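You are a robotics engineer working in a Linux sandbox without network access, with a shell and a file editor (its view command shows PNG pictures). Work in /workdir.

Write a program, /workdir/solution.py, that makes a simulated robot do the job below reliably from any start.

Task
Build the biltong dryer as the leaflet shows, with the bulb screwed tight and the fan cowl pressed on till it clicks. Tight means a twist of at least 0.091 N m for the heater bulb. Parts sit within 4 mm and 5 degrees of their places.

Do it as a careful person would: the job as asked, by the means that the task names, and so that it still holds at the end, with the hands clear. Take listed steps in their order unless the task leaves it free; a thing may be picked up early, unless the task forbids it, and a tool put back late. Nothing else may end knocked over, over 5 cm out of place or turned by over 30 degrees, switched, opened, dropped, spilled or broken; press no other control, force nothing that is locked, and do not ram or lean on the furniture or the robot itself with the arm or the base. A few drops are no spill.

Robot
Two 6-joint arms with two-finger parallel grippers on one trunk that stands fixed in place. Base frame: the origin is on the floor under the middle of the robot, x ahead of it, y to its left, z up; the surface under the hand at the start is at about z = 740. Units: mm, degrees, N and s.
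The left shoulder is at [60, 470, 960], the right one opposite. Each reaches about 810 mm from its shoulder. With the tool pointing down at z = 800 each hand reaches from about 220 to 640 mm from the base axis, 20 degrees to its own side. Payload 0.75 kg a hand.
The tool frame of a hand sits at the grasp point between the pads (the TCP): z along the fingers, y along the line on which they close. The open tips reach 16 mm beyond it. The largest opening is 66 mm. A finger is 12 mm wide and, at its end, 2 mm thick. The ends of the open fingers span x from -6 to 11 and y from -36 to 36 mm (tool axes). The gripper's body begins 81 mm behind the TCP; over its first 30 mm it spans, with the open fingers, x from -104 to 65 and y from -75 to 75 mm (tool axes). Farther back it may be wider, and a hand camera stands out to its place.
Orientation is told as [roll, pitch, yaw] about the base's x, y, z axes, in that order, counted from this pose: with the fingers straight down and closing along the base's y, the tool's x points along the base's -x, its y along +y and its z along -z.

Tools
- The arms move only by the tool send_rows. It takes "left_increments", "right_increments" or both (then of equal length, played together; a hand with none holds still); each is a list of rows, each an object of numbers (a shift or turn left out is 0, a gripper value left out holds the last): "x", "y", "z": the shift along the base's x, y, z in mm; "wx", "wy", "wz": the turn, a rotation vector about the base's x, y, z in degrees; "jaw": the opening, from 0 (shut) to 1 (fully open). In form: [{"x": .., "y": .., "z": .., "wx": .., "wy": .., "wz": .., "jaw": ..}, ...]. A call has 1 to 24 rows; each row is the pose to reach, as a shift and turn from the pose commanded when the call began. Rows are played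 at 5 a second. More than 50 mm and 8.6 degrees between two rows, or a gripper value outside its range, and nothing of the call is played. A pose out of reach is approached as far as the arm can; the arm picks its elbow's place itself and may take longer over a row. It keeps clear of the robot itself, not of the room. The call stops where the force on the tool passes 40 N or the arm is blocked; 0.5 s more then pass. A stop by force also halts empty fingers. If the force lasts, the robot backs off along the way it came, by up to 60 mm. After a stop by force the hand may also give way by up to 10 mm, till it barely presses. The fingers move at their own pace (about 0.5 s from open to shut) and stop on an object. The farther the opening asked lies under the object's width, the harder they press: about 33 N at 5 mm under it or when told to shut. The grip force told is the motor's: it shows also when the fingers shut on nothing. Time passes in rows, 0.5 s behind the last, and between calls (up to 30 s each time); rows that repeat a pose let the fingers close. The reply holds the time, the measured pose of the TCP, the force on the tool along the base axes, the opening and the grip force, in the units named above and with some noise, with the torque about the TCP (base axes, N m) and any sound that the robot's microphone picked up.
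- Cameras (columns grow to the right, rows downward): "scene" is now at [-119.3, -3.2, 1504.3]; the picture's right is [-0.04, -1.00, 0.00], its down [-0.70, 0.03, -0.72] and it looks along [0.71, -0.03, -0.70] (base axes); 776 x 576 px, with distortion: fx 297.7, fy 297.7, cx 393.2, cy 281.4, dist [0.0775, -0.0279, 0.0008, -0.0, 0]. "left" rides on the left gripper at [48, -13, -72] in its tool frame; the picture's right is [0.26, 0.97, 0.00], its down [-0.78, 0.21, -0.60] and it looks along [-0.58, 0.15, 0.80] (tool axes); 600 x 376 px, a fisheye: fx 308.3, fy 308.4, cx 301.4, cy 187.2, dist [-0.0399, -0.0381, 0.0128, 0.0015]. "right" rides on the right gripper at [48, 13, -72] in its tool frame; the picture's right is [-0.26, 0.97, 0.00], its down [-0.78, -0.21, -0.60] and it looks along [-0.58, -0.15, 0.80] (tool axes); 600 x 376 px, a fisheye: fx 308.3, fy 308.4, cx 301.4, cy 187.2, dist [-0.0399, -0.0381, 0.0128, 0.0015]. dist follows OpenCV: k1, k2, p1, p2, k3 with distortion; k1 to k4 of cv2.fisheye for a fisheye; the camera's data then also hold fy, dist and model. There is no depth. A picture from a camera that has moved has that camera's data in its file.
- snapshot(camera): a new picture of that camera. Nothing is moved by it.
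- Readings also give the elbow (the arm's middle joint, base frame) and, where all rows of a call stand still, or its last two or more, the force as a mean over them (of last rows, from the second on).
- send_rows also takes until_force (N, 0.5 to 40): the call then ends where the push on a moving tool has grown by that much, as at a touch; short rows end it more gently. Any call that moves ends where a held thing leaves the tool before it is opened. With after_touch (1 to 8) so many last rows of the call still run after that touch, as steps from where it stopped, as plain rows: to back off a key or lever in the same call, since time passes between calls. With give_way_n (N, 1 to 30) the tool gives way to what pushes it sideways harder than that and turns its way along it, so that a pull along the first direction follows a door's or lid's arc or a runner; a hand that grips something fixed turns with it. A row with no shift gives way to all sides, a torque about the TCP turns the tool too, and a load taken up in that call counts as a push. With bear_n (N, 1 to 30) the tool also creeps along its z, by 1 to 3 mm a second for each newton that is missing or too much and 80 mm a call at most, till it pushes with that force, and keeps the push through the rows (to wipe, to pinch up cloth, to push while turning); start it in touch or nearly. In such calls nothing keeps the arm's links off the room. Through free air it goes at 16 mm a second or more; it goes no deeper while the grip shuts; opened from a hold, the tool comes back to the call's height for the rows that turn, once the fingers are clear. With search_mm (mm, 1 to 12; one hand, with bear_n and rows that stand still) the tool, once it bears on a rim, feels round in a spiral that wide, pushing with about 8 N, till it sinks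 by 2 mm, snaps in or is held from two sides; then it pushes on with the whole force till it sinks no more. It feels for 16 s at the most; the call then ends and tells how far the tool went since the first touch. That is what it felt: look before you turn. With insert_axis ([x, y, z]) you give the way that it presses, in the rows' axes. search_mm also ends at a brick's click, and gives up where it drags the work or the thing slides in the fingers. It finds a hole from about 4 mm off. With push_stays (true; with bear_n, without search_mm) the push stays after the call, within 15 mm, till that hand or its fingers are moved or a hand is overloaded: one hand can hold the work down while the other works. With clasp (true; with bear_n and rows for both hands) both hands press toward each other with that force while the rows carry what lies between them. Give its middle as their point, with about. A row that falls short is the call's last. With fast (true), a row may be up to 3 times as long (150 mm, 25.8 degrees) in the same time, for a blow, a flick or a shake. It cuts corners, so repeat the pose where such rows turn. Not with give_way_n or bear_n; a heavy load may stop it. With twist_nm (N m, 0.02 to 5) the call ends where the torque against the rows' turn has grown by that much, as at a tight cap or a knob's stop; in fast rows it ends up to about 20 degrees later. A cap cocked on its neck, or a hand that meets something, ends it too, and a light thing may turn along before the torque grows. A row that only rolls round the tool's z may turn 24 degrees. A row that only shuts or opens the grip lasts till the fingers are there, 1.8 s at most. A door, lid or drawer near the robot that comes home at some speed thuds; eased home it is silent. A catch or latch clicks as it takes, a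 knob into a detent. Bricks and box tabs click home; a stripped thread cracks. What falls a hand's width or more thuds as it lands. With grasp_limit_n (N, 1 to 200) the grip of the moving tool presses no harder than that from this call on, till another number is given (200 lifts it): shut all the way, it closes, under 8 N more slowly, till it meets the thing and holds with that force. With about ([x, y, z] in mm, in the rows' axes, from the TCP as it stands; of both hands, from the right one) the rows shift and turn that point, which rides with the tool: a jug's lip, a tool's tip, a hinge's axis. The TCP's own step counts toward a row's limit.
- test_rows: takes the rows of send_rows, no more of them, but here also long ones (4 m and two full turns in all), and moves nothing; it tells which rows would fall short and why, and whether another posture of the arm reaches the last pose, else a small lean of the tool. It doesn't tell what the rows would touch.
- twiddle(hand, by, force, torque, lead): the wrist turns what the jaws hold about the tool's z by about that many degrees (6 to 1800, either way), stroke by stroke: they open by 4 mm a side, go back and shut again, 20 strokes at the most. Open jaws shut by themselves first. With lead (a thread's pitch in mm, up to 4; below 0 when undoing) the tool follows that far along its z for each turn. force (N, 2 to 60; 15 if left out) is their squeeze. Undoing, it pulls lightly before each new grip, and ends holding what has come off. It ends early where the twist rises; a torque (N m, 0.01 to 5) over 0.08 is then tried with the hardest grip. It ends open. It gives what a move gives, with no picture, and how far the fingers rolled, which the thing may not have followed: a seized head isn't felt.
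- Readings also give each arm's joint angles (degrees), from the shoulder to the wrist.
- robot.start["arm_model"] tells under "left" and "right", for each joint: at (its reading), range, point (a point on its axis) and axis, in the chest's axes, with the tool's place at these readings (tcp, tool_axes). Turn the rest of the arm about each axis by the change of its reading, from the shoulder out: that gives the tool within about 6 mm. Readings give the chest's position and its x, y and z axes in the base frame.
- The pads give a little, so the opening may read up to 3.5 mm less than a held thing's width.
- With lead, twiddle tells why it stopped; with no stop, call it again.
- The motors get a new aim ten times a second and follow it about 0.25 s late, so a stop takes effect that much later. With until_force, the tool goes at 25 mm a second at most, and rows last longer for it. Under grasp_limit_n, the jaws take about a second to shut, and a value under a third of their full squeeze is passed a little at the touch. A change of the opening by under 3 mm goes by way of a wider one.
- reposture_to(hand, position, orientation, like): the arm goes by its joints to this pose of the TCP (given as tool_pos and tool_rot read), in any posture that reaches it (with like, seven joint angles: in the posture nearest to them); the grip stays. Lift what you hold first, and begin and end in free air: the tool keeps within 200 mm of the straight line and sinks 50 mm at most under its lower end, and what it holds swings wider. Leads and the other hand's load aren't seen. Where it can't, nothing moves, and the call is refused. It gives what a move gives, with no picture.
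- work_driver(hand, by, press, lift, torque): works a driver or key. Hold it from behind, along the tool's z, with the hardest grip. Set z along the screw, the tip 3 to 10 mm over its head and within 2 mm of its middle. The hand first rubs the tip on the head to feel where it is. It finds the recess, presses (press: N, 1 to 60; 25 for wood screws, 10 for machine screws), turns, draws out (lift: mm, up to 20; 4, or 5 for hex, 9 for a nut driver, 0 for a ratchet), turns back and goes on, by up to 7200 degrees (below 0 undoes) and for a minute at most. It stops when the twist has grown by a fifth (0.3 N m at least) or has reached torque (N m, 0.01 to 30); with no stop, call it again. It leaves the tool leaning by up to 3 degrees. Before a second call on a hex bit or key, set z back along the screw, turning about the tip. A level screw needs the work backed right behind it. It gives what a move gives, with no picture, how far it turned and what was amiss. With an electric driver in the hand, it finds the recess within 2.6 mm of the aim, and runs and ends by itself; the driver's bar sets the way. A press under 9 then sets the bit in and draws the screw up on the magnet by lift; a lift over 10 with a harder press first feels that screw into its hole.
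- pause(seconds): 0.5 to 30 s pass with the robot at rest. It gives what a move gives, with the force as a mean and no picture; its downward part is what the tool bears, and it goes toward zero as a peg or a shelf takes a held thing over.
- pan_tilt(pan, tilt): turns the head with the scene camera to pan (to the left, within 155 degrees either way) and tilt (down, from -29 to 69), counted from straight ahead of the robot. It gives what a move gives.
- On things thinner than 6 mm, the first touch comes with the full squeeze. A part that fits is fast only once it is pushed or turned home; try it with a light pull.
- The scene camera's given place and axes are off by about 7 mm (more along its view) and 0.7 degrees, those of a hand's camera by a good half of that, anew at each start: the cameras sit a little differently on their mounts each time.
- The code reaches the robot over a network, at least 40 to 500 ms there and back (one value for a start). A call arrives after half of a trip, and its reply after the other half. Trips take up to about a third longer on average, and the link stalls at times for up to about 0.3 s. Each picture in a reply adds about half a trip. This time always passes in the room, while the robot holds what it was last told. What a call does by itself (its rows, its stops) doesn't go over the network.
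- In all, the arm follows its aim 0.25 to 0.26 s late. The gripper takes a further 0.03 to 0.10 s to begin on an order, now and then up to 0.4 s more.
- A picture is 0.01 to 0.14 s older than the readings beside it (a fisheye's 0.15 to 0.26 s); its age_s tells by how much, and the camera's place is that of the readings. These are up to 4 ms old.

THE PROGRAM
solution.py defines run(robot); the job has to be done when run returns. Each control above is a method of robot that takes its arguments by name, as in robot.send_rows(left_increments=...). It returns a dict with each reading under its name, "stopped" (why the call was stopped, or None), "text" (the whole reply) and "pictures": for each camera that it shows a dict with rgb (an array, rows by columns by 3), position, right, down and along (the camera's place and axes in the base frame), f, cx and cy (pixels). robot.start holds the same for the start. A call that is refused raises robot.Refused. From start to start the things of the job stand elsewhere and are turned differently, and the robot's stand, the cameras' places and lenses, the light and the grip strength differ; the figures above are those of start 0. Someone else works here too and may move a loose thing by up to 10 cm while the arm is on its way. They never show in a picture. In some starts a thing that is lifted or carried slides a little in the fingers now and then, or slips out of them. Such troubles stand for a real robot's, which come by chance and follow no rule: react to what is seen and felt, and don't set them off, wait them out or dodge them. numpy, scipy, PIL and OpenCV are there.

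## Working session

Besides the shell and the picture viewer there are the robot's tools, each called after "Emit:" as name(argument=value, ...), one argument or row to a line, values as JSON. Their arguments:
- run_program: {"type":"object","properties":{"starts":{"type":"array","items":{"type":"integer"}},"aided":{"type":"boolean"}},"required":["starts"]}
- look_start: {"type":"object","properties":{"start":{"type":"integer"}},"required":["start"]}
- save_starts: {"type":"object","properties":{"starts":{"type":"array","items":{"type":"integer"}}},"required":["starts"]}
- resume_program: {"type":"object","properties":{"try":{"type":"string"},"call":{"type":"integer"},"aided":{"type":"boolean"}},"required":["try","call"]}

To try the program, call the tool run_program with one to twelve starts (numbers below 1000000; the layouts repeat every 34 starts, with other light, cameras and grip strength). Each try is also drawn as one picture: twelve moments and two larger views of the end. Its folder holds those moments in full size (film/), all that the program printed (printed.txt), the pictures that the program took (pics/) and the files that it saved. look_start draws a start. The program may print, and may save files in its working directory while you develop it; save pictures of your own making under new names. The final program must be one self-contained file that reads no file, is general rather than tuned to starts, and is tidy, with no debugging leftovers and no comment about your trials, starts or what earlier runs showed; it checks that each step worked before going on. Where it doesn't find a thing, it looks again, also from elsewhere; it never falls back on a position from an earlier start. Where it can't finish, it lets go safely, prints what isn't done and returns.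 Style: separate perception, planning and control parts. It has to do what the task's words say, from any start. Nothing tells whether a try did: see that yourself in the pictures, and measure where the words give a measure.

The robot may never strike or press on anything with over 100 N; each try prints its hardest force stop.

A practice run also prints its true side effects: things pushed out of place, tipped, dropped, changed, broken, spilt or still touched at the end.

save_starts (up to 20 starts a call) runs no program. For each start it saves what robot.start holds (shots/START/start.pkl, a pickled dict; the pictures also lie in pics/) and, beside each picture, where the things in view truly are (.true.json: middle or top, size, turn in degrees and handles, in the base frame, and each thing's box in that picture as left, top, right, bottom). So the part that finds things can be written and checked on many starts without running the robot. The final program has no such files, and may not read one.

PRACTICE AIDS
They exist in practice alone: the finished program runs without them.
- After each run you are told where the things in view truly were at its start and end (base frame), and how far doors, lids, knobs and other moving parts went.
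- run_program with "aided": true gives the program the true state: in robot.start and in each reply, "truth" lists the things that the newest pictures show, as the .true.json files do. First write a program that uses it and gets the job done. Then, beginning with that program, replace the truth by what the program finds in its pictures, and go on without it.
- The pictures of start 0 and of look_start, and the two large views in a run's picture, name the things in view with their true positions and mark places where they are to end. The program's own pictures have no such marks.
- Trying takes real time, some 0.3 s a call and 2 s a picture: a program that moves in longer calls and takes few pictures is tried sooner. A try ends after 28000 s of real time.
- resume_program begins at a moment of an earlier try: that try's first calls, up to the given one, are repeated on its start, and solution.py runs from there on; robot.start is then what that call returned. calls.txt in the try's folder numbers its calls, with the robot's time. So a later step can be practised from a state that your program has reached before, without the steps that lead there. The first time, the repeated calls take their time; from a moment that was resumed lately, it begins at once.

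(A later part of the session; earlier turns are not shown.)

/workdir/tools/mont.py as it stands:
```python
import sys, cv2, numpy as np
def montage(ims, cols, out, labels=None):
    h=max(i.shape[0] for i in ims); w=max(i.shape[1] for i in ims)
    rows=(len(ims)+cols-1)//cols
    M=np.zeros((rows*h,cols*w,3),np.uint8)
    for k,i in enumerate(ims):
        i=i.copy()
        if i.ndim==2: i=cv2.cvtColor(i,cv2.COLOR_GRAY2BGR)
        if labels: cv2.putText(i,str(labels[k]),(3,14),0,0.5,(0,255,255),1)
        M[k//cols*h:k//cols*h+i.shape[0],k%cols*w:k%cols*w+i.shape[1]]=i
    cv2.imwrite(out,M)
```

```bash
cd /workdir; tail -c +26001 src/5_planning.py; cat src/6_control.py
```

```text
d(range(0, 360, 15), range(-40, 41, 10)).T
    tools = cowl @ move(z=COWL.height) @ turn(Z, yaw) @ FINGERS_DOWN @ turn(Y, tilt) @ move(-4, 0, -17)
    choices = []
    for hand in HANDS:
        joints = joints_for(hand, np.stack([tools, move(z=40) @ tools]))
        costs = strain(joints).max(0) + (tilt / 25) ** 2 + np.abs(wrap(yaw, 90)) / 15 + joints[0, :, 1] / 20
        costs[(Space(hand, obstacles, 45).clearance(np.nan_to_num(joints[1])) < 20) | np.isnan(costs)] = np.inf
        choices.append((costs.min(), hand, joints[0, costs.argmin()]))
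    return min(choices, key=lambda choice: choice[0])[1:]


def building_costs(base, things):
    """How awkward the build is with the base at a pose. A stack of poses is judged by the arms' postures alone."""
    costs = 2 * np.minimum(50, np.min([strain(screwing_postures(hand, base @ PLACES[BULB][0])) for hand in HANDS], 0))
    for kind in (POST, MESH, PANE, LID):
        parts = [thing for thing in things if thing.kind is kind]
        obstacles = [thing for thing in scene_before(kind, things, base) if thing.kind is not kind] if base.ndim == 2 else None
        if parts:
            costs = costs + allotment_costs(parts, base[..., None, :, :] @ PLACES[kind][:len(parts)], obstacles)
    return costs


def cheapest_ways(tolls, start):
    """Costs and predecessors of the cheapest ways through a grid of x, y and yaw. Turning on the spot costs more."""
    index = np.arange(tolls.size).reshape(tolls.shape)
    free = np.flatnonzero(np.isfinite(tolls))
    steps = grid(*[(-1, 0, 1)] * 3)[:13].astype(int)
    ends = np.array([np.roll(index, step, (0, 1, 2)).flat[free] for step in steps])
    costs = (norm(steps, axis=1) + 1.5 * ~steps[:, :2].any(1))[:, None] * (tolls.flat[free] + tolls.flat[ends]) / 2
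    usable = np.isfinite(costs)
    graph = csr_matrix((costs[usable], (np.broadcast_to(free, ends.shape)[usable], ends[usable])), (tolls.size,) * 2)
    return dijkstra(graph, directed=False, indices=start, return_predecessors=True)


def base_route(base, things, table):
    """The poses through which to slide the base to where both hands build best, and the things in its way."""
    offsets = np.arange(-70, 70) * 10.0
    xs, ys = (at + offsets[np.abs(at + offsets - middle) < span] for at, middle, span in zip(base.middle, (500, 150), (300, 400)))
    x, y, yaw = grid(xs, ys, bearing(base.pose[:3, 0]) + np.arange(0, 180, 5)).T
    poses = move(x, y, base.pose[2, 3]) @ turn(Z, yaw)
    start = np.argmin(np.hypot(x - base.middle[0], y - base.middle[1]))
    loose = [thing for thing in things if thing.kind in STEADY]
    fixed = [thing for thing in things if thing not in loose + [base]]
    fixed_gaps, loose_gaps = floor_gaps(BASE, poses, fixed), floor_gaps(BASE, poses, loose)
    room = np.minimum(fixed_gaps.min(0), edge_gaps(BASE, poses, table) + 8)
    touched = loose_gaps < np.clip(loose_gaps[:, [start]] - 1, 0, 9)
    efforts = np.array([6.0 if thing.kind is LID else 2.5 for thing in loose])
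    tolls = np.where(room > min(5, room[start] - 1), 0.05 + 0.02 * np.maximum(0, 15 - room) + 0.1 * efforts @ touched, np.inf)
    tolls = tolls.reshape(len(xs), len(ys), -1)
    tolls[[0, -1]] = tolls[:, [0, -1]] = np.inf
    lengths, before = cheapest_ways(tolls, start)
    reach = np.max([np.hypot(x - at[0], y - at[1]) for at in SHOULDER.values()], 0)
    ends = np.flatnonzero(np.isfinite(lengths) & (room > 12))
    ends = np.r_[start, CHANCE.permutation(ends[np.argsort(reach[ends])][:9000])[:350]]
    tall = [thing.middle[2] + thing.kind.bounds.half[2] > TABLE_Z + 80 for thing in fixed]
    costs = np.maximum(0, 50 - fixed_gaps[tall][:, ends].min(0)) / 10
    choices = []
    for end, cost in zip(ends, costs):
        route = [end]
        while route[0] != start:
            route.insert(0, before[route[0]])
        in_way = touched[:, route].any(1)
        squeeze = np.maximum(0, min(12, room[start]) - room[route].min()) / 3
        turning = np.count_nonzero(np.diff(yaw[route]))
        choices.append((cost + efforts @ in_way + squeeze + 0.04 * len(route) + 0.12 * turning + 2 * (end != start), route, in_way))
    promising = np.argsort([choice[0] for choice in choices] + building_costs(poses[ends], things))[:30]
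    _, route, in_way = choices[min(promising, key=lambda i: choices[i][0] + building_costs(poses[ends[i]], things))]
    return (move(x[route], y[route], base.pose[2, 3]) @ turn(Z, np.unwrap(yaw[route], period=180)),
            list(itertools.compress(loose, in_way)))


def flat_on_table(pose):
    return move(*pose[:2, 3], TABLE_Z) @ turn(Z, bearing(pose[:3, 0]))


def legs_of(route):
    """Splits a route into legs of at most about 80 mm or 20 degrees."""
    steps = np.array([difference(after, before) for before, after in itertools.pairwise(route)])
    numbers = np.cumsum(np.maximum(norm(steps[:, :2], axis=1) / 80, np.abs(steps[:, 5]) / 20)).astype(int)
    return [route[1:][numbers == number][::-2][::-1] for number in np.unique(numbers)]


def rest_of_route(route, pose):
    """The route from a pose on, which lies on it or near it."""
    gaps = norm(apply(route, SOCKETS) - apply(pose, SOCKETS), axis=2).max(1)
    return np.concatenate([[pose], route[np.flatnonzero(gaps <= max(gaps.min(), 9)).max() + 1:]])


def sliding_grip(route, obstacles):
    """The grip on the base that takes it farthest along a route, and the number of poses that it gets through."""
    grips, choices = GRIPS[BASE], []
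    for hand in HANDS:
        taking = handling_costs(hand, BASE, route[0], obstacles) + grips.costs
        joints = joints_for(hand, route[:, None, None] @ grips.poses)
        strains = np.where(np.abs(np.diff(joints, axis=0, prepend=joints[:1])).max(-1) < 30, strain(joints), np.inf)
        counts = np.isfinite(np.cumsum(strains, 0)).sum(0)
        costs = taking + np.nan_to_num(strains, posinf=0).mean(0) + 20 * (counts < len(route)) - counts
        space = Space(hand, obstacles, grips.widths[0] + OPEN_TO_LEAVE)
        for i, j in zip(*np.unravel_index(np.argsort(costs, None)[:25], costs.shape)):
            if np.isfinite(costs[i, j]):
                count = np.cumprod(space.clearance(joints[:counts[i, j], i, j], 10) > 3).sum()
                cost = costs[i, j] + 20 * (count < counts[i, j]) + counts[i, j] - count
                choices += [(cost, grips.choose(hand, j, i, i), count)] if count > 1 else []
    if not choices:
        raise Trouble("no hand can take hold of the base")
    return min(choices, key=lambda choice: choice[0])[1:]


# ======================================================================================
# Planning: how each part goes in
# ======================================================================================

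class Entry:
    """A part's way into its place. The arms are less exact than the fits, so most parts go in askew:
    one corner dips in where there is room, is swept home, and then guides the rest.

    height: how far above its place the part is brought. rim: the height below which it is in.
    stops, sweep, finish: points (x, y, z, share of the skew) of the leading corner, counted outward and up from
    its place. The arm settles at each stop, and finishes only if the part is in after the sweep.
    corner, skew: the leading corner; how steeply the part rises from it along x and y, and how far it is swung out.
    push, play: the force with which the sweep bears down, and how near its place that has to leave the corner.
    """

    def __init__(self, height, rim, stops, sweep, finish, corner=(0, 0), skew=(0, 0, 0), push=0.0, play=3.0):
        self.height, self.rim, self.stops, self.sweep, self.finish = height, rim, stops, sweep, finish
        self.corner, self.skew, self.push, self.play = np.array(corner), np.array(skew), push, play
        self.tolerance = np.array([1.2, 1.2, 4 if skew[2] else 0.9, 0.8, 0.8, 0.5] if sweep else [0.8, 0.8, 2, 0.8, 0.8, 0.6])

    def lead(self, sides):
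        return move(*self.corner * sides)

    def poses(self, points, sides):
        """The part's poses in its place's frame, when the corner on these sides of x and y leads."""
        skew = np.r_[0, 0, 0, self.skew[[1, 0, 2]] * [-sides[1], sides[0], -sides.prod()]]
        return np.array([move(*(self.corner + (x, y)) * sides, z) @ from_twist(share * skew) @ inv(self.lead(sides))
                         for x, y, z, share in points])

    def best_sides(self, space, goal, hold):
        """The sides that can lead, easiest first."""
        choices = grid([-1, 1], [1] if self.skew[2] else [-1, 1])
        joints = joints_for(space.hand, goal @ [self.poses(self.stops + self.sweep, sides) for sides in choices] @ inv(hold))
        costs = strain(joints).max(1) - space.clearance(np.nan_to_num(joints), 25).min(1) / 4
        if not np.isfinite(costs).any():
            raise Trouble(f"the {space.hand} arm doesn't reach the place")
        return [choices[i] for i in np.argsort(costs) if costs[i] < costs.min() + 2]

    def caught(self, offset, sides):
        """Whether a part at this pose in its place's frame has its leading corner in."""
        *aside, up = (inv(self.lead(sides)) @ offset @ self.lead(sides))[:3, 3]
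        return np.abs(aside).max() < self.play and up < self.rim - 2

    def rise(self, offset):
        """How high above its place the highest corner of such a part's foot is."""
        return apply(offset, grid(*zip(self.corner, -self.corner), [0]))[:, 2].max()


def lowest_release(space, tool):
    """How far above a tool pose the hand has to stay to be clear."""
    heights = np.arange(0, 50, 3)
    room = space.clearance(np.nan_to_num(joints_for(space.hand, move(z=heights) @ tool)), 10)
    return heights[np.argmax(room > min(-2, room.max() - 1))]


def straight_entry(height, rim, stir):
    """Short parts go straight down, and are stirred round under light pressure till they drop in."""
    turns = np.arange(17) / 8
    radii, depths = np.interp(turns, (0, 1, 2), (0, stir, 0)), np.interp(turns, (0, 1.3, 2), (rim - 1, rim - 3, 0))
    spiral = np.c_[radii * np.cos(2 * np.pi * turns), radii * np.sin(2 * np.pi * turns), depths, 0 * turns]
    return Entry(height, rim, [(0, 0, rim + 6, 0)], [], spiral)


def panel_entry(half_length, swing):
    """The posts rock at a touch. Each is pushed back by an edge, and falls onto it as that slides past the slot.

    The panel comes down swung out like a door, takes the first post, pushes it back, and swings shut on the second.
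    """
    first = [(0.5, y, 145, 1) for y in (4, -4, 2.5, 0)]
    second = [(x, 0, 143, share) for x, share in ((7.5, 1), (7.5, 0.2), (0, 0.2), (0, -0.3), (0, 0.15), (0, 0))]
    return Entry(185, 166, [(-12, 4, 178, 1), (-12, 4, 145, 1)], first + second + [(0, 0, 115, 0)], [(0, 0, 0, 0)],
                 (half_length, 0), (0, 0, swing), play=6)


PANEL_SHAKE = move(0, np.array([0, 4, -4, 2, 0]), 115)
ENTRIES = {
    BULB: straight_entry(35, 8, 3),
    DISH: straight_entry(28, 3.5, 2.5),
    SHIELD: straight_entry(72, 8, 1.5),
    POST: Entry(42, 24, [(-5, -5, 29, 1)], [(-5, -5, 21, 1), (4, 4, 19.5, 1)],
                [(4, 4, 14.5, 0.55), (1, 1, 7.5, 0), (0, 0, 0, 0)], (10, 10), (11.5, 11.5, 0), push=1.5, play=2.0),
    MESH: panel_entry(49, 9.5),
    PANE: panel_entry(84, 5.7),
    ROD: straight_entry(30, 8, 0),
    LID: Entry(30, 8, [(5, 5, 17, 1), (5, 5, 3.5, 1)], [(-3, -3, 3, 1), (-2.5, -2.5, 0, 0)], [(0, 0, 0, 0)],
               (100, 65), (3, 4.5, 0)),
    FAN: Entry(32, 12.3, [(-4, -4, 18, 1)], [(-4, -4, 10, 1), (3, 3, 8.5, 1)], [(3, 3, 3, 0), (0, 0, 0, 0)],
               (20, 20), (10, 10, 0), push=1.0),
    COWL: Entry(45, 12.3, [(2, 2, 29, 1), (2, 2, 10, 1)], [(-3, -3, 8, 1), (-2, -2, 3, 0)], [(0, 0, 0, 0)],
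                (25, 25), (6, 6, 0)),
}


# ======================================================================================
# Control
# ======================================================================================

ROW_KEYS = ("x", "y", "z", "wx", "wy", "wz")
ROWS_A_SECOND, MOST_ROWS = 5, 24
FINE = np.array([0.3, 0.3, 1.2, 0.5, 0.5, 0.4])
COARSE = np.array([1.2, 1.2, 1.8, 0.8, 0.8, 0.8])
SOFTNESS = np.array([0, 0.22, 0.32, 1.3, 1.3, 0])  # degrees for each N m


def sag_and_friction(hand, joints, mass):
    """How far each soft joint hangs below its command, and how far it can be off that without moving."""
    _, upper, _, fore, wrist, tool = link_poses(hand, joints)
    torque = np.zeros(6)
    for kg, link, along, bearers in ((0.5, upper, 208, 2), (0.47, fore, 180, 3), (0.56, wrist, 90, 6), (mass, tool, 25, 6)):
        rises = jacobian(hand, joints, (link @ move(z=along))[:3, 3])[2]
        torque[:bearers] -= kg * 9.81e-3 * np.degrees(rises[:bearers])
    return (SOFTNESS * torque + [0, 0.3, -0.15, 0, 0, 0],
            [0, 0.185, 0.16, 0.16, 0.16, 0] * np.abs(torque) + [0.15, 0.25, 0.25, 0.15, 0.25, 0.25])


class Arm:
    """One arm: what it reads, what it holds, and the moves that it can make. Postures and poses are true ones."""

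    def __init__(self, robot, hand):
        self.robot, self.hand = robot, hand
        self.calibration = Calibration(hand)
        self.twin = self.load = self.hold = self.held_gap = self.origin = self.command = None
        self.push, self.in_command, self.heard_click = 0.0, False, False
        self._note(robot.start)

    @property
    def joints(self):
        return self.reading + self.calibration.offsets

    @property
    def tool(self):
        return tool_pose(self.hand, self.joints)

    def pieces(self):
        return arm_pieces(self.hand, self.joints, self.gap)

    def _note(self, reply):
        pose = move(*reply[f"{self.hand}_tool_pos"])
        pose[:3, :3] = Rotation.from_euler("xyz", reply[f"{self.hand}_tool_rot"], degrees=True).as_matrix()
        self.reading = joints_for(self.hand, pose @ FINGERS_DOWN)
        self.gap = reply[f"{self.hand}_finger_gap"]
        self.heard_click |= any(sound in reply["text"] for sound in ("heard: snap", "click"))
        if self.twin and reply["stopped"]:
            self.lose_command()
            self.twin.lose_command()
        if self.load and self.gap < max(self.held_gap - 6, self.held_gap / 3):
            lost, self.load = self.load, None
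            lost.pose = self.origin
            raise Trouble(f"the {lost.kind.name} slipped out of the fingers", lost)
        if self.load:
            self.load.pose = self.tool @ self.hold
        return reply

    def _aim(self, joints):
        """The joint angles to command so that the arm rests in a posture with its push, and the friction there."""
        sag, friction = sag_and_friction(self.hand, joints, self.load.kind.mass if self.load else 0)
        if self.push:
            foot = (tool_pose(self.hand, joints) @ (self.hold if self.load else PINCH))[:3, 3]
            sag = sag + SOFTNESS * self.push * np.degrees(jacobian(self.hand, joints, foot)[2]) / 1000
        return joints - self.calibration.offsets - sag, friction

    def _commands(self, postures):
        """Poses to command so that the joints pass through the postures in spite of their friction."""
        lead, last = np.zeros(6), self.joints
        for joints in postures:
            aim, friction = self._aim(joints)
            lead, last = np.clip(lead + 4 * (joints - last), -friction, friction), joints
            yield tool_pose(self.hand, aim + lead)

    def _resting_command(self, joints):
        return tool_pose(self.hand, self._aim(joints)[0])

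    def lose_command(self):
        """At the start and after any stop, both arms rest without a push, under commands that aren't told."""
        self.push, self.in_command = 0.0, False
        self.command = self._resting_command(self.joints)

    def take_command(self):
        """Rows count from the commanded pose. This sets it, and the arm stays where it is."""
        angles = Rotation.from_matrix((self.command @ FINGERS_DOWN)[:3, :3]).as_euler("xyz", degrees=True)
        with contextlib.suppress(self.robot.Refused):
            reply = self.robot.reposture_to(hand=self.hand, position=self.command[:3, 3].tolist(), orientation=angles.tolist())
            self.in_command = True
            self._note(reply)

    def play(self, commands, gap=None, **options):
        """Sends poses as rows, in as many calls as it takes. Returns the last reply."""
        poses = []
        for last, pose in itertools.pairwise([self.command, *commands]):
            step = difference(pose, last)
            count = 1 + int(max(norm(step[:3]) / 48, norm(step[3:]) / 8.3))
            poses += [displaced(last, step * (i + 1) / count) for i in range(count)]
        jaw = {} if gap is None else {"jaw": float(np.clip(gap / WIDEST_GAP, 0, 1))}
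        for batch in np.array_split(poses, -(-len(poses) // MOST_ROWS)):
            rows = [dict(zip(ROW_KEYS, difference(pose, self.command).tolist()), **jaw) for pose in batch]
            reply = self.robot.send_rows(**{f"{self.hand}_increments": rows}, **options)
            self.command = batch[-1]
            if self._note(reply)["stopped"]:
                break
        return reply

    def follow(self, path, speed=170.0, gap=None, push=0.0):
        """Goes through the postures, pressing down with so many newtons, and comes to rest at the last."""
        if not self.in_command:
            self.take_command()
        postures, self.push = [self.joints], push
        for start, goal in itertools.pairwise([self.joints, *path[1:]]):
            postures += list(np.linspace(start, goal, 2 + int(way_length(start, goal) * ROWS_A_SECOND / speed))[1:])
        postures[-1:] = [postures[-1] + share * (postures[-2] - postures[-1]) for share in (0.4, 0.1, 0, 0, 0)]
        reply = self.play([*self._commands(postures[1:]), self._resting_command(postures[-1])], gap)
        if reply["stopped"]:
            raise Trouble(f"the {self.hand} arm was stopped: {reply['stopped']}")

    def glide(self, tool, speed=80.0, gap=None):
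        self.follow(straight_path(self.hand, self.tool, tool), speed, gap)

    def settle(self, goal, offset=np.eye(4), tolerance=FINE):
        """Nudges the joints till a frame on the tool is at the goal. The sticky shoulder is spared small steps."""
        for _ in range(8):
            frame = self.tool @ offset
            error = difference(goal, frame) / tolerance
            if np.abs(error).max() < 1:
                break
            slopes = jacobian(self.hand, self.joints, frame[:3, 3]) / tolerance[:, None]
            step = np.linalg.solve(slopes.T @ slopes + 0.5 * np.eye(6), slopes.T @ error)
            if abs(step[1]) < 0.2:
                step = np.linalg.solve(slopes.T @ slopes + np.diag([0.5, 1e6, 0.5, 0.5, 0.5, 0.5]), slopes.T @ error)
            self.play([*self._commands([self.joints + step] * 2), self._resting_command(self.joints + step)])

    def set_gap(self, gap):
        if abs(min(gap, WIDEST_GAP) - self.gap) > 1.5:
            self.play([self.command] * 2, gap)

    def grip(self, thing, width):
        """Shuts the fingers on a thing, which they centre and square between them."""
        self.set_gap(0)
        if not max(width - 5, width / 5) < self.gap < width + (7 if thing.kind in PANELS else 3):
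            self.set_gap(max(width, self.gap) + OPEN_TO_TAKE)
            raise Trouble(f"the fingers missed the {thing.kind.name}", thing)
        self.load, self.origin, self.hold, self.held_gap = thing, thing.pose, inv(self.tool) @ thing.pose, min(self.gap, width)

    def release(self):
        """Lets what the load stands on take its weight, and opens the fingers a little."""
        self.load, self.push = None, 0.0
        self.play([self._resting_command(self.joints)] * 2)
        self.set_gap(self.gap + 1 + OPEN_TO_LEAVE)

    def carry(self, poses, speed, push=0.0):
        """Takes the load through poses that lie close together."""
        tools = [self.tool, *(poses @ inv(self.hold))]
        self.follow([self.joints] + [joints for a, b in itertools.pairwise(tools)
                                     for joints in straight_path(self.hand, a, b)[1:]], speed, push=push)

    def screw(self, angles, torque):
        """Turns the tool clockwise about its axis under a light push. Returns whether the torque stopped it."""
        self.push = 1.5
        start = self._resting_command(self.joints)
        self.play([start] * 2)
        stopped = self.play(start @ turn(Z, angles), twist_nm=torque)["stopped"]
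        self.release()
        return stopped

    def press(self, tool):
        """Presses down harder and harder till a click is heard, and eases off again."""
        posture = joints_for(self.hand, tool)
        for push in (4, 10, 16, 22, 28, 33, 37):
            self.follow([self.joints, posture], push=push)
            if self.heard_click:
                break
        self.follow([self.joints, posture], push=push / 2)
```

```bash
cd /workdir; cat src/4_finding.py; cat tools/trace.py; cat tools/dev.py
```

```text
# ======================================================================================
# Perception: finding things
# ======================================================================================

WORK_AREA = np.array([[150.0, -720.0], [860.0, 720.0]])
ON_TABLE = (15, 15, 0.1, 0.05, 0.05, 6)
ON_ANYTHING = (15, 15, 6, 6, 6, 8)
ROUGHLY = (15, 15, 12, 2, 1, 6)
NUDGED = (5, 5, 0.7, 0.5, 0.5, 4)
IN_HAND = (3, 0.4, 3, 0.4, 3, 0.4)
ALONG_AXIS = (0.05, 0.05, 5, 0.01, 0.01, 0.01)
ROCKING = (0.3, 0.3, 0.02, 2, 2, 1.5)
UNSTEADY = (0.4, 0.4, 0.4, 0.07, 0.07, 0.07)


def around(point, span):
    return np.array([point[:2] - span, point[:2] + span])


def accounted_for(picture, scene, colour, height):
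    """A mask of the pixels where known things may show this colour, or may hide what is at this height."""
    mask = np.zeros(picture.rgb.shape[:2], np.uint8)
    share = np.linspace(0, 1, 5)[:, None, None]
    for thing in scene + picture.screens:
        eye = apply(inv(thing.pose), picture.eye)[0]
        for solid in thing.kind.bulk:
            if solid.colour in (colour, BLUE, UNSEEN) or apply(thing.pose, solid.corners)[:, 2].max() > height - 2:
                edges = solid.outline(eye)
                points = apply(thing.pose, (edges[:, 0] * share + edges[:, 1] * (1 - share)).reshape(-1, 3))
                if np.any(unit(points - picture.eye) @ picture.pose[:3, 2] > 0.4):
                    pixels = picture.project(points)
                    polygon = pixels[np.argsort(bearing(pixels - pixels.mean(0)))]
                    cv2.fillPoly(mask, [np.clip(polygon, -1e4, 1e4).round().astype(np.int32)], 1)
    return cv2.dilate(mask, np.ones((3, 3), np.uint8))


def plan_view(pictures, scene, colour, xs, ys, height):
    """How much the pictures show of a colour at each point of a level grid."""
    points = grid(xs, ys, [height])
    total, weights = 0.25 * 0.05, 0.05
    for picture in pictures:
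        pixels = np.float32(picture.project(points)).reshape(len(xs), len(ys), 2)
        hidden = cv2.remap(accounted_for(picture, scene, colour, height), pixels, None, cv2.INTER_NEAREST)
        detail = picture.focal[0] * (picture.eye[2] - height) / np.sum((points - picture.eye) ** 2, 1)
        weight = np.clip(detail, 0, 1).reshape(hidden.shape) * (hidden == 0) * picture.contains(pixels)
        shown = cv2.remap(likeness(colour, picture.rgb * picture.gain), pixels, None, cv2.INTER_LINEAR)
        total, weights = total + weight * shown, weights + weight
    return np.float32(total / weights)


def likely_poses(kind, look, pictures, scene, area, floor):
    """The poses within an area at which a look's probes score best, each with its score."""
    cell = 3.0 if kind.radius < 70 else 5.0
    pad = int(max(norm(points[:, :2], axis=1).max() for _, _, points in look.probes) / cell) + 2
    xs, ys = (np.arange(low - pad * cell, high + pad * cell, cell) for low, high in area.T)
    shape = (len(xs) - 2 * pad, len(ys) - 2 * pad)
    layers = {(colour, z): plan_view(pictures, scene, colour, xs, ys, floor + z)
              for colour, z in {(colour, z) for colour, _, points in look.probes for z in points[:, 2]}}
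    best, best_yaw = np.full(shape, -1, np.float32), np.zeros(shape, np.float32)
    for yaw in np.arange(0, look.period or 1, 5 if kind.radius > 55 else 15):
        score = np.zeros(shape, np.float32)
        for colour, weight, points in look.probes:
            cells = np.round(apply(turn(Z, yaw), points)[:, :2] / cell).astype(int) + pad
            score += np.float32(weight / len(points)) * sum(
                layers[colour, z][i:i + shape[0], j:j + shape[1]] for (i, j), z in zip(cells, points[:, 2]))
        best_yaw[score > best] = yaw
        best = np.maximum(best, score)
    for _ in range(4):
        i, j = np.unravel_index(best.argmax(), shape)
        if best[i, j] > 0.25:
            yield best[i, j], move(xs[i + pad], ys[j + pad], floor) @ turn(Z, float(best_yaw[i, j])) @ look.attitude
        cv2.circle(best, (int(j), int(i)), 8, -1, cv2.FILLED)


def agreement(outlines):
    """The share of the outlines' points that lie on edges in the pictures."""
    return sum(outline.agreeing().sum() for outline in outlines) / (sum(len(o.points) for o in outlines) + 4)


def level(thing):
    """A rod looks the same however it has rolled; its grips count on its y lying level."""
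    if thing.kind is ROD:
        thing.pose = thing.pose @ move(z=5) @ turn(X, -bearing(thing.pose[2, [2, 1]])) @ move(z=-5)


def new_group(kind):
    """A thing that is yet to be found, with the parts that come standing in it."""
    return [Thing(kind, np.eye(4))] + [Thing(held, place) for held, place in kind.holds]


def put_at(group, pose):
    """Moves things as one, so that the first of them has the pose."""
    change = pose @ inv(group[0].pose)
    for thing in group:
        thing.pose = change @ thing.pose


def nearest_alike(kind, pose, reference):
    """Of the poses in which a thing looks the same, the one that is turned least from the reference."""
    return min(pose @ turn(Z, np.arange(0, 360, kind.period or 3)), key=lambda other: norm(other - reference))


def spot(group, pictures, scene, area, spread, floors=(0,), guesses=()):
    """Looks for things that move as one and that the scene lacks. Where they aren't seen, they stay and this is False."""
    thing, best, found = group[0], 0.22, None
    before = thing.pose
    candidates = [(0.7, pose) for pose in guesses]
    for look, floor in itertools.product(thing.kind.looks, floors):
        candidates += likely_poses(thing.kind, look, pictures, scene, area, TABLE_Z + floor)
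    for score, pose in sorted(candidates, key=lambda candidate: -candidate[0]):
        if score < best:
            break
        put_at(group, nearest_alike(thing.kind, pose, before))
        blur = 8 * max(picture.focal[0] / norm(thing.middle - picture.eye) for picture in pictures)
        freedom = Freedom(group, move(*thing.middle), spread)
        quality = agreement(fit(pictures, group, [freedom], scene + group, (2 + blur, 2 + blur / 2, 2)))
        if quality > 0.45 and score * quality > best:
            best, found = score * quality, thing.pose
            thing.note = (score, quality)
    put_at(group, before if found is None else found)
    level(thing)
    return found is not None


def find_table(picture):
    """The table top as a solid: the hull of the large green areas."""
    xs, ys = np.arange(100.0, 1100, 8), np.arange(-1000.0, 1000, 8)
    green = np.uint8(plan_view([picture], [], GREEN, xs, ys, TABLE_Z) > 0.6)
    _, labels = cv2.connectedComponents(cv2.dilate(cv2.erode(green, np.ones((4, 4))), np.ones((14, 14))))
    areas = np.bincount(labels.ravel(), labels.ravel() > 0)
    i, j = np.nonzero((areas[labels] > areas.max() / 10) & cv2.erode(green, np.ones((3, 3))))
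    corners = cv2.approxPolyDP(cv2.convexHull(np.float32(np.c_[xs[i], ys[j]])), 6, True)[:, 0]
    return Solid(GREEN, [(x, y, z) for x, y in corners for z in (0, 2 * TABLE_Z)])


def find_mount(calibration, picture, gap):
    """Finds where a hand's camera sits, from how it shows the open fingers."""
    fingers = hand_pieces(np.eye(4), gap)[:2]
    picture.pose, picture.arms, picture.finger_places = calibration.given_mount, [], []
    freedom = Freedom([picture], picture.pose, (4, 4, 4, 0.35, 0.35, 0.35))
    quality = agreement(fit([picture], fingers, [freedom], fingers, (40, 25, 12, 8, 5, 3, 2, 2)))
    calibration.mount = picture.pose
    return quality


def coarse_turn(picture, scene):
    """The turn of a camera that best lays the colours of known things on those in its picture."""
    pixels = grid(np.arange(4, picture.size[0], 9), np.arange(4, picture.size[1], 9))
    rays = picture.rays(pixels)
    _, colours, _ = first_hits(scene, picture.eye, rays)
    landing = picture.eye[:2] + rays[:, :2] * (TABLE_Z - picture.eye[2]) / np.minimum(rays[:, 2:], -1e-3)
    known = np.where(colours == GREEN, np.all((landing > WORK_AREA[0]) & (landing < WORK_AREA[1]), 1), colours <= WHITE)
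    rays, colours = rays[known], colours[known]
    shown = np.stack([cv2.blur(likeness(colour, picture.rgb * picture.gain), (7, 7)) for colour in range(WHITE + 1)])
    shown[:, accounted_for(picture, [], BLACK, 0) > 0] = 0.5

    def score(vector):
        seen_at = picture.project(picture.eye + rays @ from_twist(np.r_[0, 0, 0, vector])[:3, :3])
        column, row = np.clip(seen_at, 0, picture.size - 1).astype(int).T
        return np.where(picture.contains(seen_at), shown[colours, row, column], 0.5) @ np.where(colours == GREEN, 0.4, 1)

    best = np.zeros(3)
    for step, count in ((3.0, 5), (1.0, 2)):
        best = max(best + step * grid(*[np.arange(-count, count + 1)] * 3), key=score)
    return best


def register(picture, calibration, landmarks):
    """Adds a picture to an arm's calibration, which may still be far off."""
    if len(calibration.members) < 3:
        picture.pose = displaced(picture.pose, np.r_[0, 0, 0, coarse_turn(picture, landmarks + [PLATFORM])])
    fit([picture], landmarks, [Freedom([picture], picture.pose, (15, 15, 15, 3, 3, 3))], landmarks, (24, 16, 10, 6))
    calibration.learn(picture)


def adjust(pictures, calibrations, groups, slack, reaches):
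    """Fits the arms' calibrations, the pictures and the groups of things to one another."""
    things = [thing for group in groups for thing in group.members]
    return fit(pictures, things, list(calibrations) + groups + slack, things + [PLATFORM], reaches)


def refine(group, pictures, scene, spread):
    """Lays things that move as one on close pictures. Where these don't show them, they stay and this is False."""
    before = group[0].pose
    freedom = Freedom(group, move(*group[0].middle), spread)
    shown = agreement(fit(pictures, group[:1], [freedom], scene, (14, 8, 5, 3, 2))) > 0.35
    if not shown:
        put_at(group, before)
    level(group[0])
    return shown


def landmarks_for(kind, dryer):
    """The parts of the dryer by which a kind's place is best told."""
    kinds = (LID,) if kind in (FAN, COWL) else (BASE, POST, MESH) if kind in (MESH, PANE, ROD, LID) else (BASE,)
    return [part for part in dryer if part.kind in kinds]


def relate(part, frame, spread, dryer, pictures, scene):
    """Measures a part against the dryer, in its own hand's picture and in further ones.

    Returns how the hand's pose has to be corrected, and how well the part and the dryer were seen.
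    """
    corrected = frame
    for _ in range(4):
        hand, own = Freedom([pictures[0], part], corrected, (1.5, 1.5, 1.5, 0.2, 0.2, 0.2)), Freedom([part], corrected, spread)
        freedoms = [hand, own, Freedom(dryer, dryer[0].pose, (2, 2, 0.02, 0.01, 0.01, 1))]
        freedoms += [Freedom([picture], picture.pose, (1.5, 1.5, 1.5, 0.25, 0.25, 0.25)) for picture in pictures[1:]]
        outlines = fit(pictures, [part] + landmarks_for(part.kind, dryer), freedoms, scene, (14, 8, 5, 3, 2, 2))
        corrected = hand.frame
        if norm(own.used) < 4:
            break
    return (corrected @ inv(frame), agreement([outline for outline in outlines if outline.thing is part]),
            agreement([outline for outline in outlines if outline.thing is not part]))


def post_tops(posts, pictures, scene):
    """Where the tops of posts are as they lean in their sockets, and how well each post was seen."""
    upright = [post.pose for post in posts]
    freedoms = [Freedom([post], post.pose @ move(z=8), ROCKING) for post in posts]
    outlines = fit(pictures, posts, freedoms, scene, (12, 8, 5, 3, 2, 2))
    tops = np.array([(post.pose @ move(z=POST.height))[:3, 3] for post in posts])
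    qualities = [agreement([outline for outline in outlines if outline.thing is post]) for post in posts]
    for post, pose in zip(posts, upright):
        post.pose = pose
    return tops, qualities


def sits_at(part, goal):
    """Whether a part, as measured, is in a place. A bulb or a cowl that is only set on may lean and stand higher."""
    offset = inv(goal) @ nearest_alike(part.kind, part.pose, goal)
    corners = part.kind.bounds.corners
    shifts = apply(offset, corners) - corners
    aside, up = (5, 10) if part.kind in (BULB, COWL) else (3.5, 3.2 if part.kind is DISH else 4.5)
    return norm(shifts.mean(0)[:2]) < aside and np.abs(shifts[:, 2]).max() < up and abs(bearing(offset[:3, 0])) < 6


class Eyes:
    """Takes pictures and gives each the pose that its camera truly had."""

    def __init__(self, robot, arms):
        self.robot, self.arms = robot, arms
        self.head_error = np.eye(4)
        self.gains = {}
        self.biases = {hand: [] for hand in HANDS}

    def take(self, camera):
        return self.develop(camera, self.robot.snapshot(camera=camera)["pictures"][camera])

    def develop(self, camera, data):
        screens = [piece for hand, arm in self.arms.items() if hand != camera for piece in arm.pieces()]
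        if camera == "scene":
            picture = Picture(data, camera_pose(data) @ self.head_error, screens)
        else:
            arm = self.arms[camera]
            tool = camera_pose(data) @ inv(arm.calibration.given_mount)
            self.biases[camera].append(tool_pose(camera, arm.reading)[:3, 3] - tool[:3, 3])
            arm.reading = joints_for(camera, move(*np.median(self.biases[camera], 0)) @ tool)
            picture = Picture(data, arm.calibration.camera(arm.reading), screens, arm.pieces()[:2], arm.reading)
        picture.balance(self.gains.get(camera))
        self.gains.setdefault(camera, picture.gain)
        return picture
# development tracing: wraps the program's functions with logging, overlays and checkpoints
import functools,glob
def shot(pics,outs,things,tag):
    ims=[draw(p,outs,things,2) for p in pics if p.fisheye][-2:]
    if ims: cv2.imwrite('o_%s_%s.jpg'%(''.join(c for c in pics[0].name if c.isdigit()).zfill(4),tag),np.hstack(ims))
_fit=fit; LAST={}
def fit(pictures,things,freedoms,scene,reaches):
    o=_fit(pictures,things,freedoms,scene,reaches); who=sys._getframe(1).f_code.co_name
    if who not in('spot','register','adjust','find_mount'):
        log('  %s'%who,' '.join('%s:%s'%(t.kind.name[:5],'/'.join('%.2f(%d)'%(agreement([x]),len(x.points)) for x in o if x.thing is t)) for t in things),*[str(f.used.round(1)+0).replace('0.','.').replace(' . ',' 0 ') if 0 else '('+' '.join('%.2g'%round(v,1) if abs(v)>=.05 else '0' for v in f.used)+')' for f in freedoms[:2]]); shot(pictures,o,[],who)
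    return o
def wrapm(cls,name,before=None,after=None):
    f=getattr(cls,name)
    def g(self,*a,**k):
        if before: before(self,*a,**k)
        r=f(self,*a,**k)
        if after: after(self,r,*a,**k)
        return r
    setattr(cls,name,g)
def _t(self,m,thing=None): log('TROUBLE',m); Exception.__init__(self,m); self.thing=thing
Trouble.__init__=_t
def ck(b,tag): save(b,'ck%d.pkl'%b.shop.robot.n); log('CHECKPOINT',b.shop.robot.n,tag)
wrapm(Arm,'settle',None,lambda s,r,goal,offset=np.eye(4),tolerance=None:log('  settled',difference(goal,s.tool@offset).round(1)))
wrapm(Workshop,'take',lambda s,t,g:log('TAKE',desc(t),g.hand,'tilt %d roll %d'%(lean(g.pose),np.degrees(np.arcsin((t.pose@g.pose)[2,1])))))
wrapm(Builder,'set_aside',lambda s,t,*a,**k:log('ASIDE',desc(t)))
wrapm(Workshop,'find_again',None,lambda s,r,g:log('REFOUND',desc(g[0])))
wrapm(Builder,'span',None,lambda s,r,*a:log('  SPAN',r.round(1)))
def _ad(s,p):
    g=min((s.base.pose@q for q in PLACES[p.kind]),key=lambda g:norm(g[:3,3]-p.pose[:3,3])); m=move(*p.kind.bounds.middle)
    log('CHECK',p.kind.name,to_twist(inv(g@m)@nearest_alike(p.kind,p.pose,g)@m).round(1))
wrapm(Builder,'adopt',_ad)
def _sg(s,r,arm,place): LAST['goal']=r[0]; LAST['part']=arm.load; log('  SIGHT',to_twist(inv(r[0])@arm.load.pose).round(1))
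wrapm(Builder,'sight',None,_sg)
wrapm(Arm,'carry',None,lambda s,r,poses,*v:len(poses)>1 and LAST.get('part') is s.load and log('  CARRIED',to_twist(inv(LAST['goal'])@s.load.pose).round(1),'dq',(s.joints-joints_for(s.hand,poses[-1]@inv(s.hold))).round(1)))
wrapm(Builder,'insert',None,lambda s,r,arm,place:log('INSERTED',to_twist(inv(s.base.pose@place)@arm.load.pose).round(1)))
wrapm(Builder,'add',None,lambda s,r,p,pl:ck(s,p.kind.name))
wrapm(Builder,'set_base',None,lambda s,r:ck(s,'base'))
wrapm(Builder,'tighten',None,lambda s,r,b:ck(s,'tight'))
def only(*kinds):
    f=Builder.add_all
    Builder.add_all=lambda s,k:k in kinds and f(s,k)
    if BULB not in kinds: Builder.tighten=lambda *a:None
    if COWL not in kinds: Builder.snap_on=lambda *a:None
def start_no(): return int(os.getcwd().split('start')[-1])
def resume(robot,path):
    o=restore(path,Spy(robot,int(path.split('ck')[-1][:-4]))); b=o if isinstance(o,Builder) else Builder(o)
    for a,t in itertools.permutations(b.shop.arms.values()): a.twin=t
    return b
def guarded(f):
    def run(robot):
        try: f(robot)
        except Exception as e: log(traceback.format_exc()); print('EXC',repr(e))
    return run
Arm.push=0.0; Arm.in_command=True; Arm.heard_click=False; Builder.base_is_set=True; Builder.bulb_is_tight=False
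wrapm(Builder,'bulb_height',None,lambda s,r,*a:log('BULBZ %.1f'%r,desc(s.base)))
# development harness: exec'd after the sources
import pickle,time,os,sys,traceback,io,gzip
np.set_printoptions(precision=2,suppress=True,linewidth=200)
from mont import montage
_f=None; T0=time.time(); MINUTES=1000
def log(*a):
    global _f
    if os.environ.get('STDOUT'): return print(*a)
    if _f is None: _f=open('log.txt','a')
    print(*a,file=_f,flush=True)
KNOWN=('clock','left_','right_','chest','head pan','right joints','left joints','stops so far','stopped in')
def extra(rep): return [l for l in rep['text'].split('\n') if l.strip() and not l.startswith(KNOWN)]
class Spy:
    def __init__(s,robot,n=0):
        s.r=robot; s.n=n; s.start=robot.start; s.Refused=robot.Refused; s.shop=None; s.truth=robot.start.get('truth'); s.f=open('replies.pkl','wb'); pickle.dump(('start',{},dict(robot.start)),s.f); s.cpu=time.process_time(); s.quiet=False
    def __getattr__(s,name):
        def call(**kw):
            cpu=time.process_time()-s.cpu; t=time.time()
            if t>T0+60*MINUTES: raise TimeoutError('dev limit')
            try: rep=getattr(s.r,name)(**kw)
            except s.Refused as e:
                s.n+=1; log('#%d'%s.n,name,'REFUSED',e); raise
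            s.n+=1; s.last=rep
            if rep.get('truth'): s.truth=rep['truth']
            pickle.dump((name,kw,dict(rep)),s.f); s.f.flush()
            h=kw.get('hand') or next((k[:-11] for k in kw if k.endswith('_increments')),None)
            o={k:v for k,v in kw.items() if not k.endswith('_increments') and k not in('hand','position','orientation')}
            if h: log('#%d'%s.n,name[:4],h[0],len(kw.get(h+'_increments',[])),'cpu%.1f'%cpu,'t%.1f'%rep['clock'],rep[h+'_tool_pos'],'F',rep[h+'_ft_force'],'gap',rep[h+'_finger_gap'],o or '',(rep['stopped'] or '').replace('(the readings are from after the stop)','').replace('the commanded pose is now the measured one','CM'),extra(rep) or '')
            else: log('#%d'%s.n,name,'cpu%.1f'%cpu,o)
            s.cpu=time.process_time(); return rep
        return call
def replies(run):
    f=open('/workdir/runs/%s/replies.pkl'%run,'rb'); out=[]
    while True:
        try: out.append(pickle.load(f))
        except Exception: return out
class _P(pickle.Pickler):
    def persistent_id(s,o):
        if isinstance(o,Kind): return ('k',o.name)
        if o is PLATFORM: return ('p',)
        if isinstance(o,Spy): return ('r',)
        if isinstance(o,type) and globals().get(o.__name__) is o and o.__module__==Thing.__module__: return ('c',o.__name__)
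def save(o,name):
    if hasattr(o,'__dict__'): o.chance=CHANCE.bit_generator.state
    with open(name,'wb') as f: _P(f).dump(o)
def restore(path,robot=None):
    kinds={k.name:k for k in globals().values() if isinstance(k,Kind)}
    class U(pickle.Unpickler):
        def persistent_load(s,i): return kinds[i[1]] if i[0]=='k' else PLATFORM if i[0]=='p' else globals()[i[1]] if i[0]=='c' else robot
    o=U(open(path if path[0]=='/' else '/workdir/runs/'+path,'rb')).load()
    if hasattr(o,'chance'): CHANCE.bit_generator.state=o.chance
    return o
def checkpoint(shop,tag=''):
    save(shop,'ck%d.pkl'%shop.robot.n); log('CHECKPOINT',shop.robot.n,tag)
def desc(t): return '%s %s yaw %.1f lean %.1f %s'%(t.kind.name,t.middle.round(1),bearing(t.pose[:3,0]),lean(t.pose),np.array(getattr(t,'note',[])))
def draw(pic,outs=(),things=(),z=1,flip=True):
    im=cv2.resize(pic.rgb[...,::-1],None,fx=z,fy=z,interpolation=cv2.INTER_CUBIC)
    for t in things:
        for s in t.kind.solids:
            for a,b in s.outline(apply(inv(t.pose),pic.eye)[0]):
                P=apply(t.pose,np.linspace(a,b,8)); u=pic.project(P)
                if abs(u).max()<1500 and (unit(P-pic.eye)@pic.pose[:3,2]).min()>.2: cv2.polylines(im,[np.round(((u+.5)*z-.5)*16).astype(np.int32)],False,(255,0,255),1,cv2.LINE_AA,4)
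    for o in outs:
        if o.picture is pic and len(o.points):
            for u,a in zip(o.pixels(),o.agreeing()): cv2.circle(im,tuple(np.round((u+.5)*z-.5).astype(int)),1,(255,0,0) if a else (0,0,255),-1)
    return np.ascontiguousarray(im[::-1,::-1]) if pic.fisheye and flip else im
PICS=[]
_dev=Eyes.develop
def _develop(self,camera,data):
    p=_dev(self,camera,data); p.name='%s%d'%(camera,getattr(self.robot,'n',0)); PICS.append(p); del PICS[:-14]; return p
Eyes.develop=_develop
```

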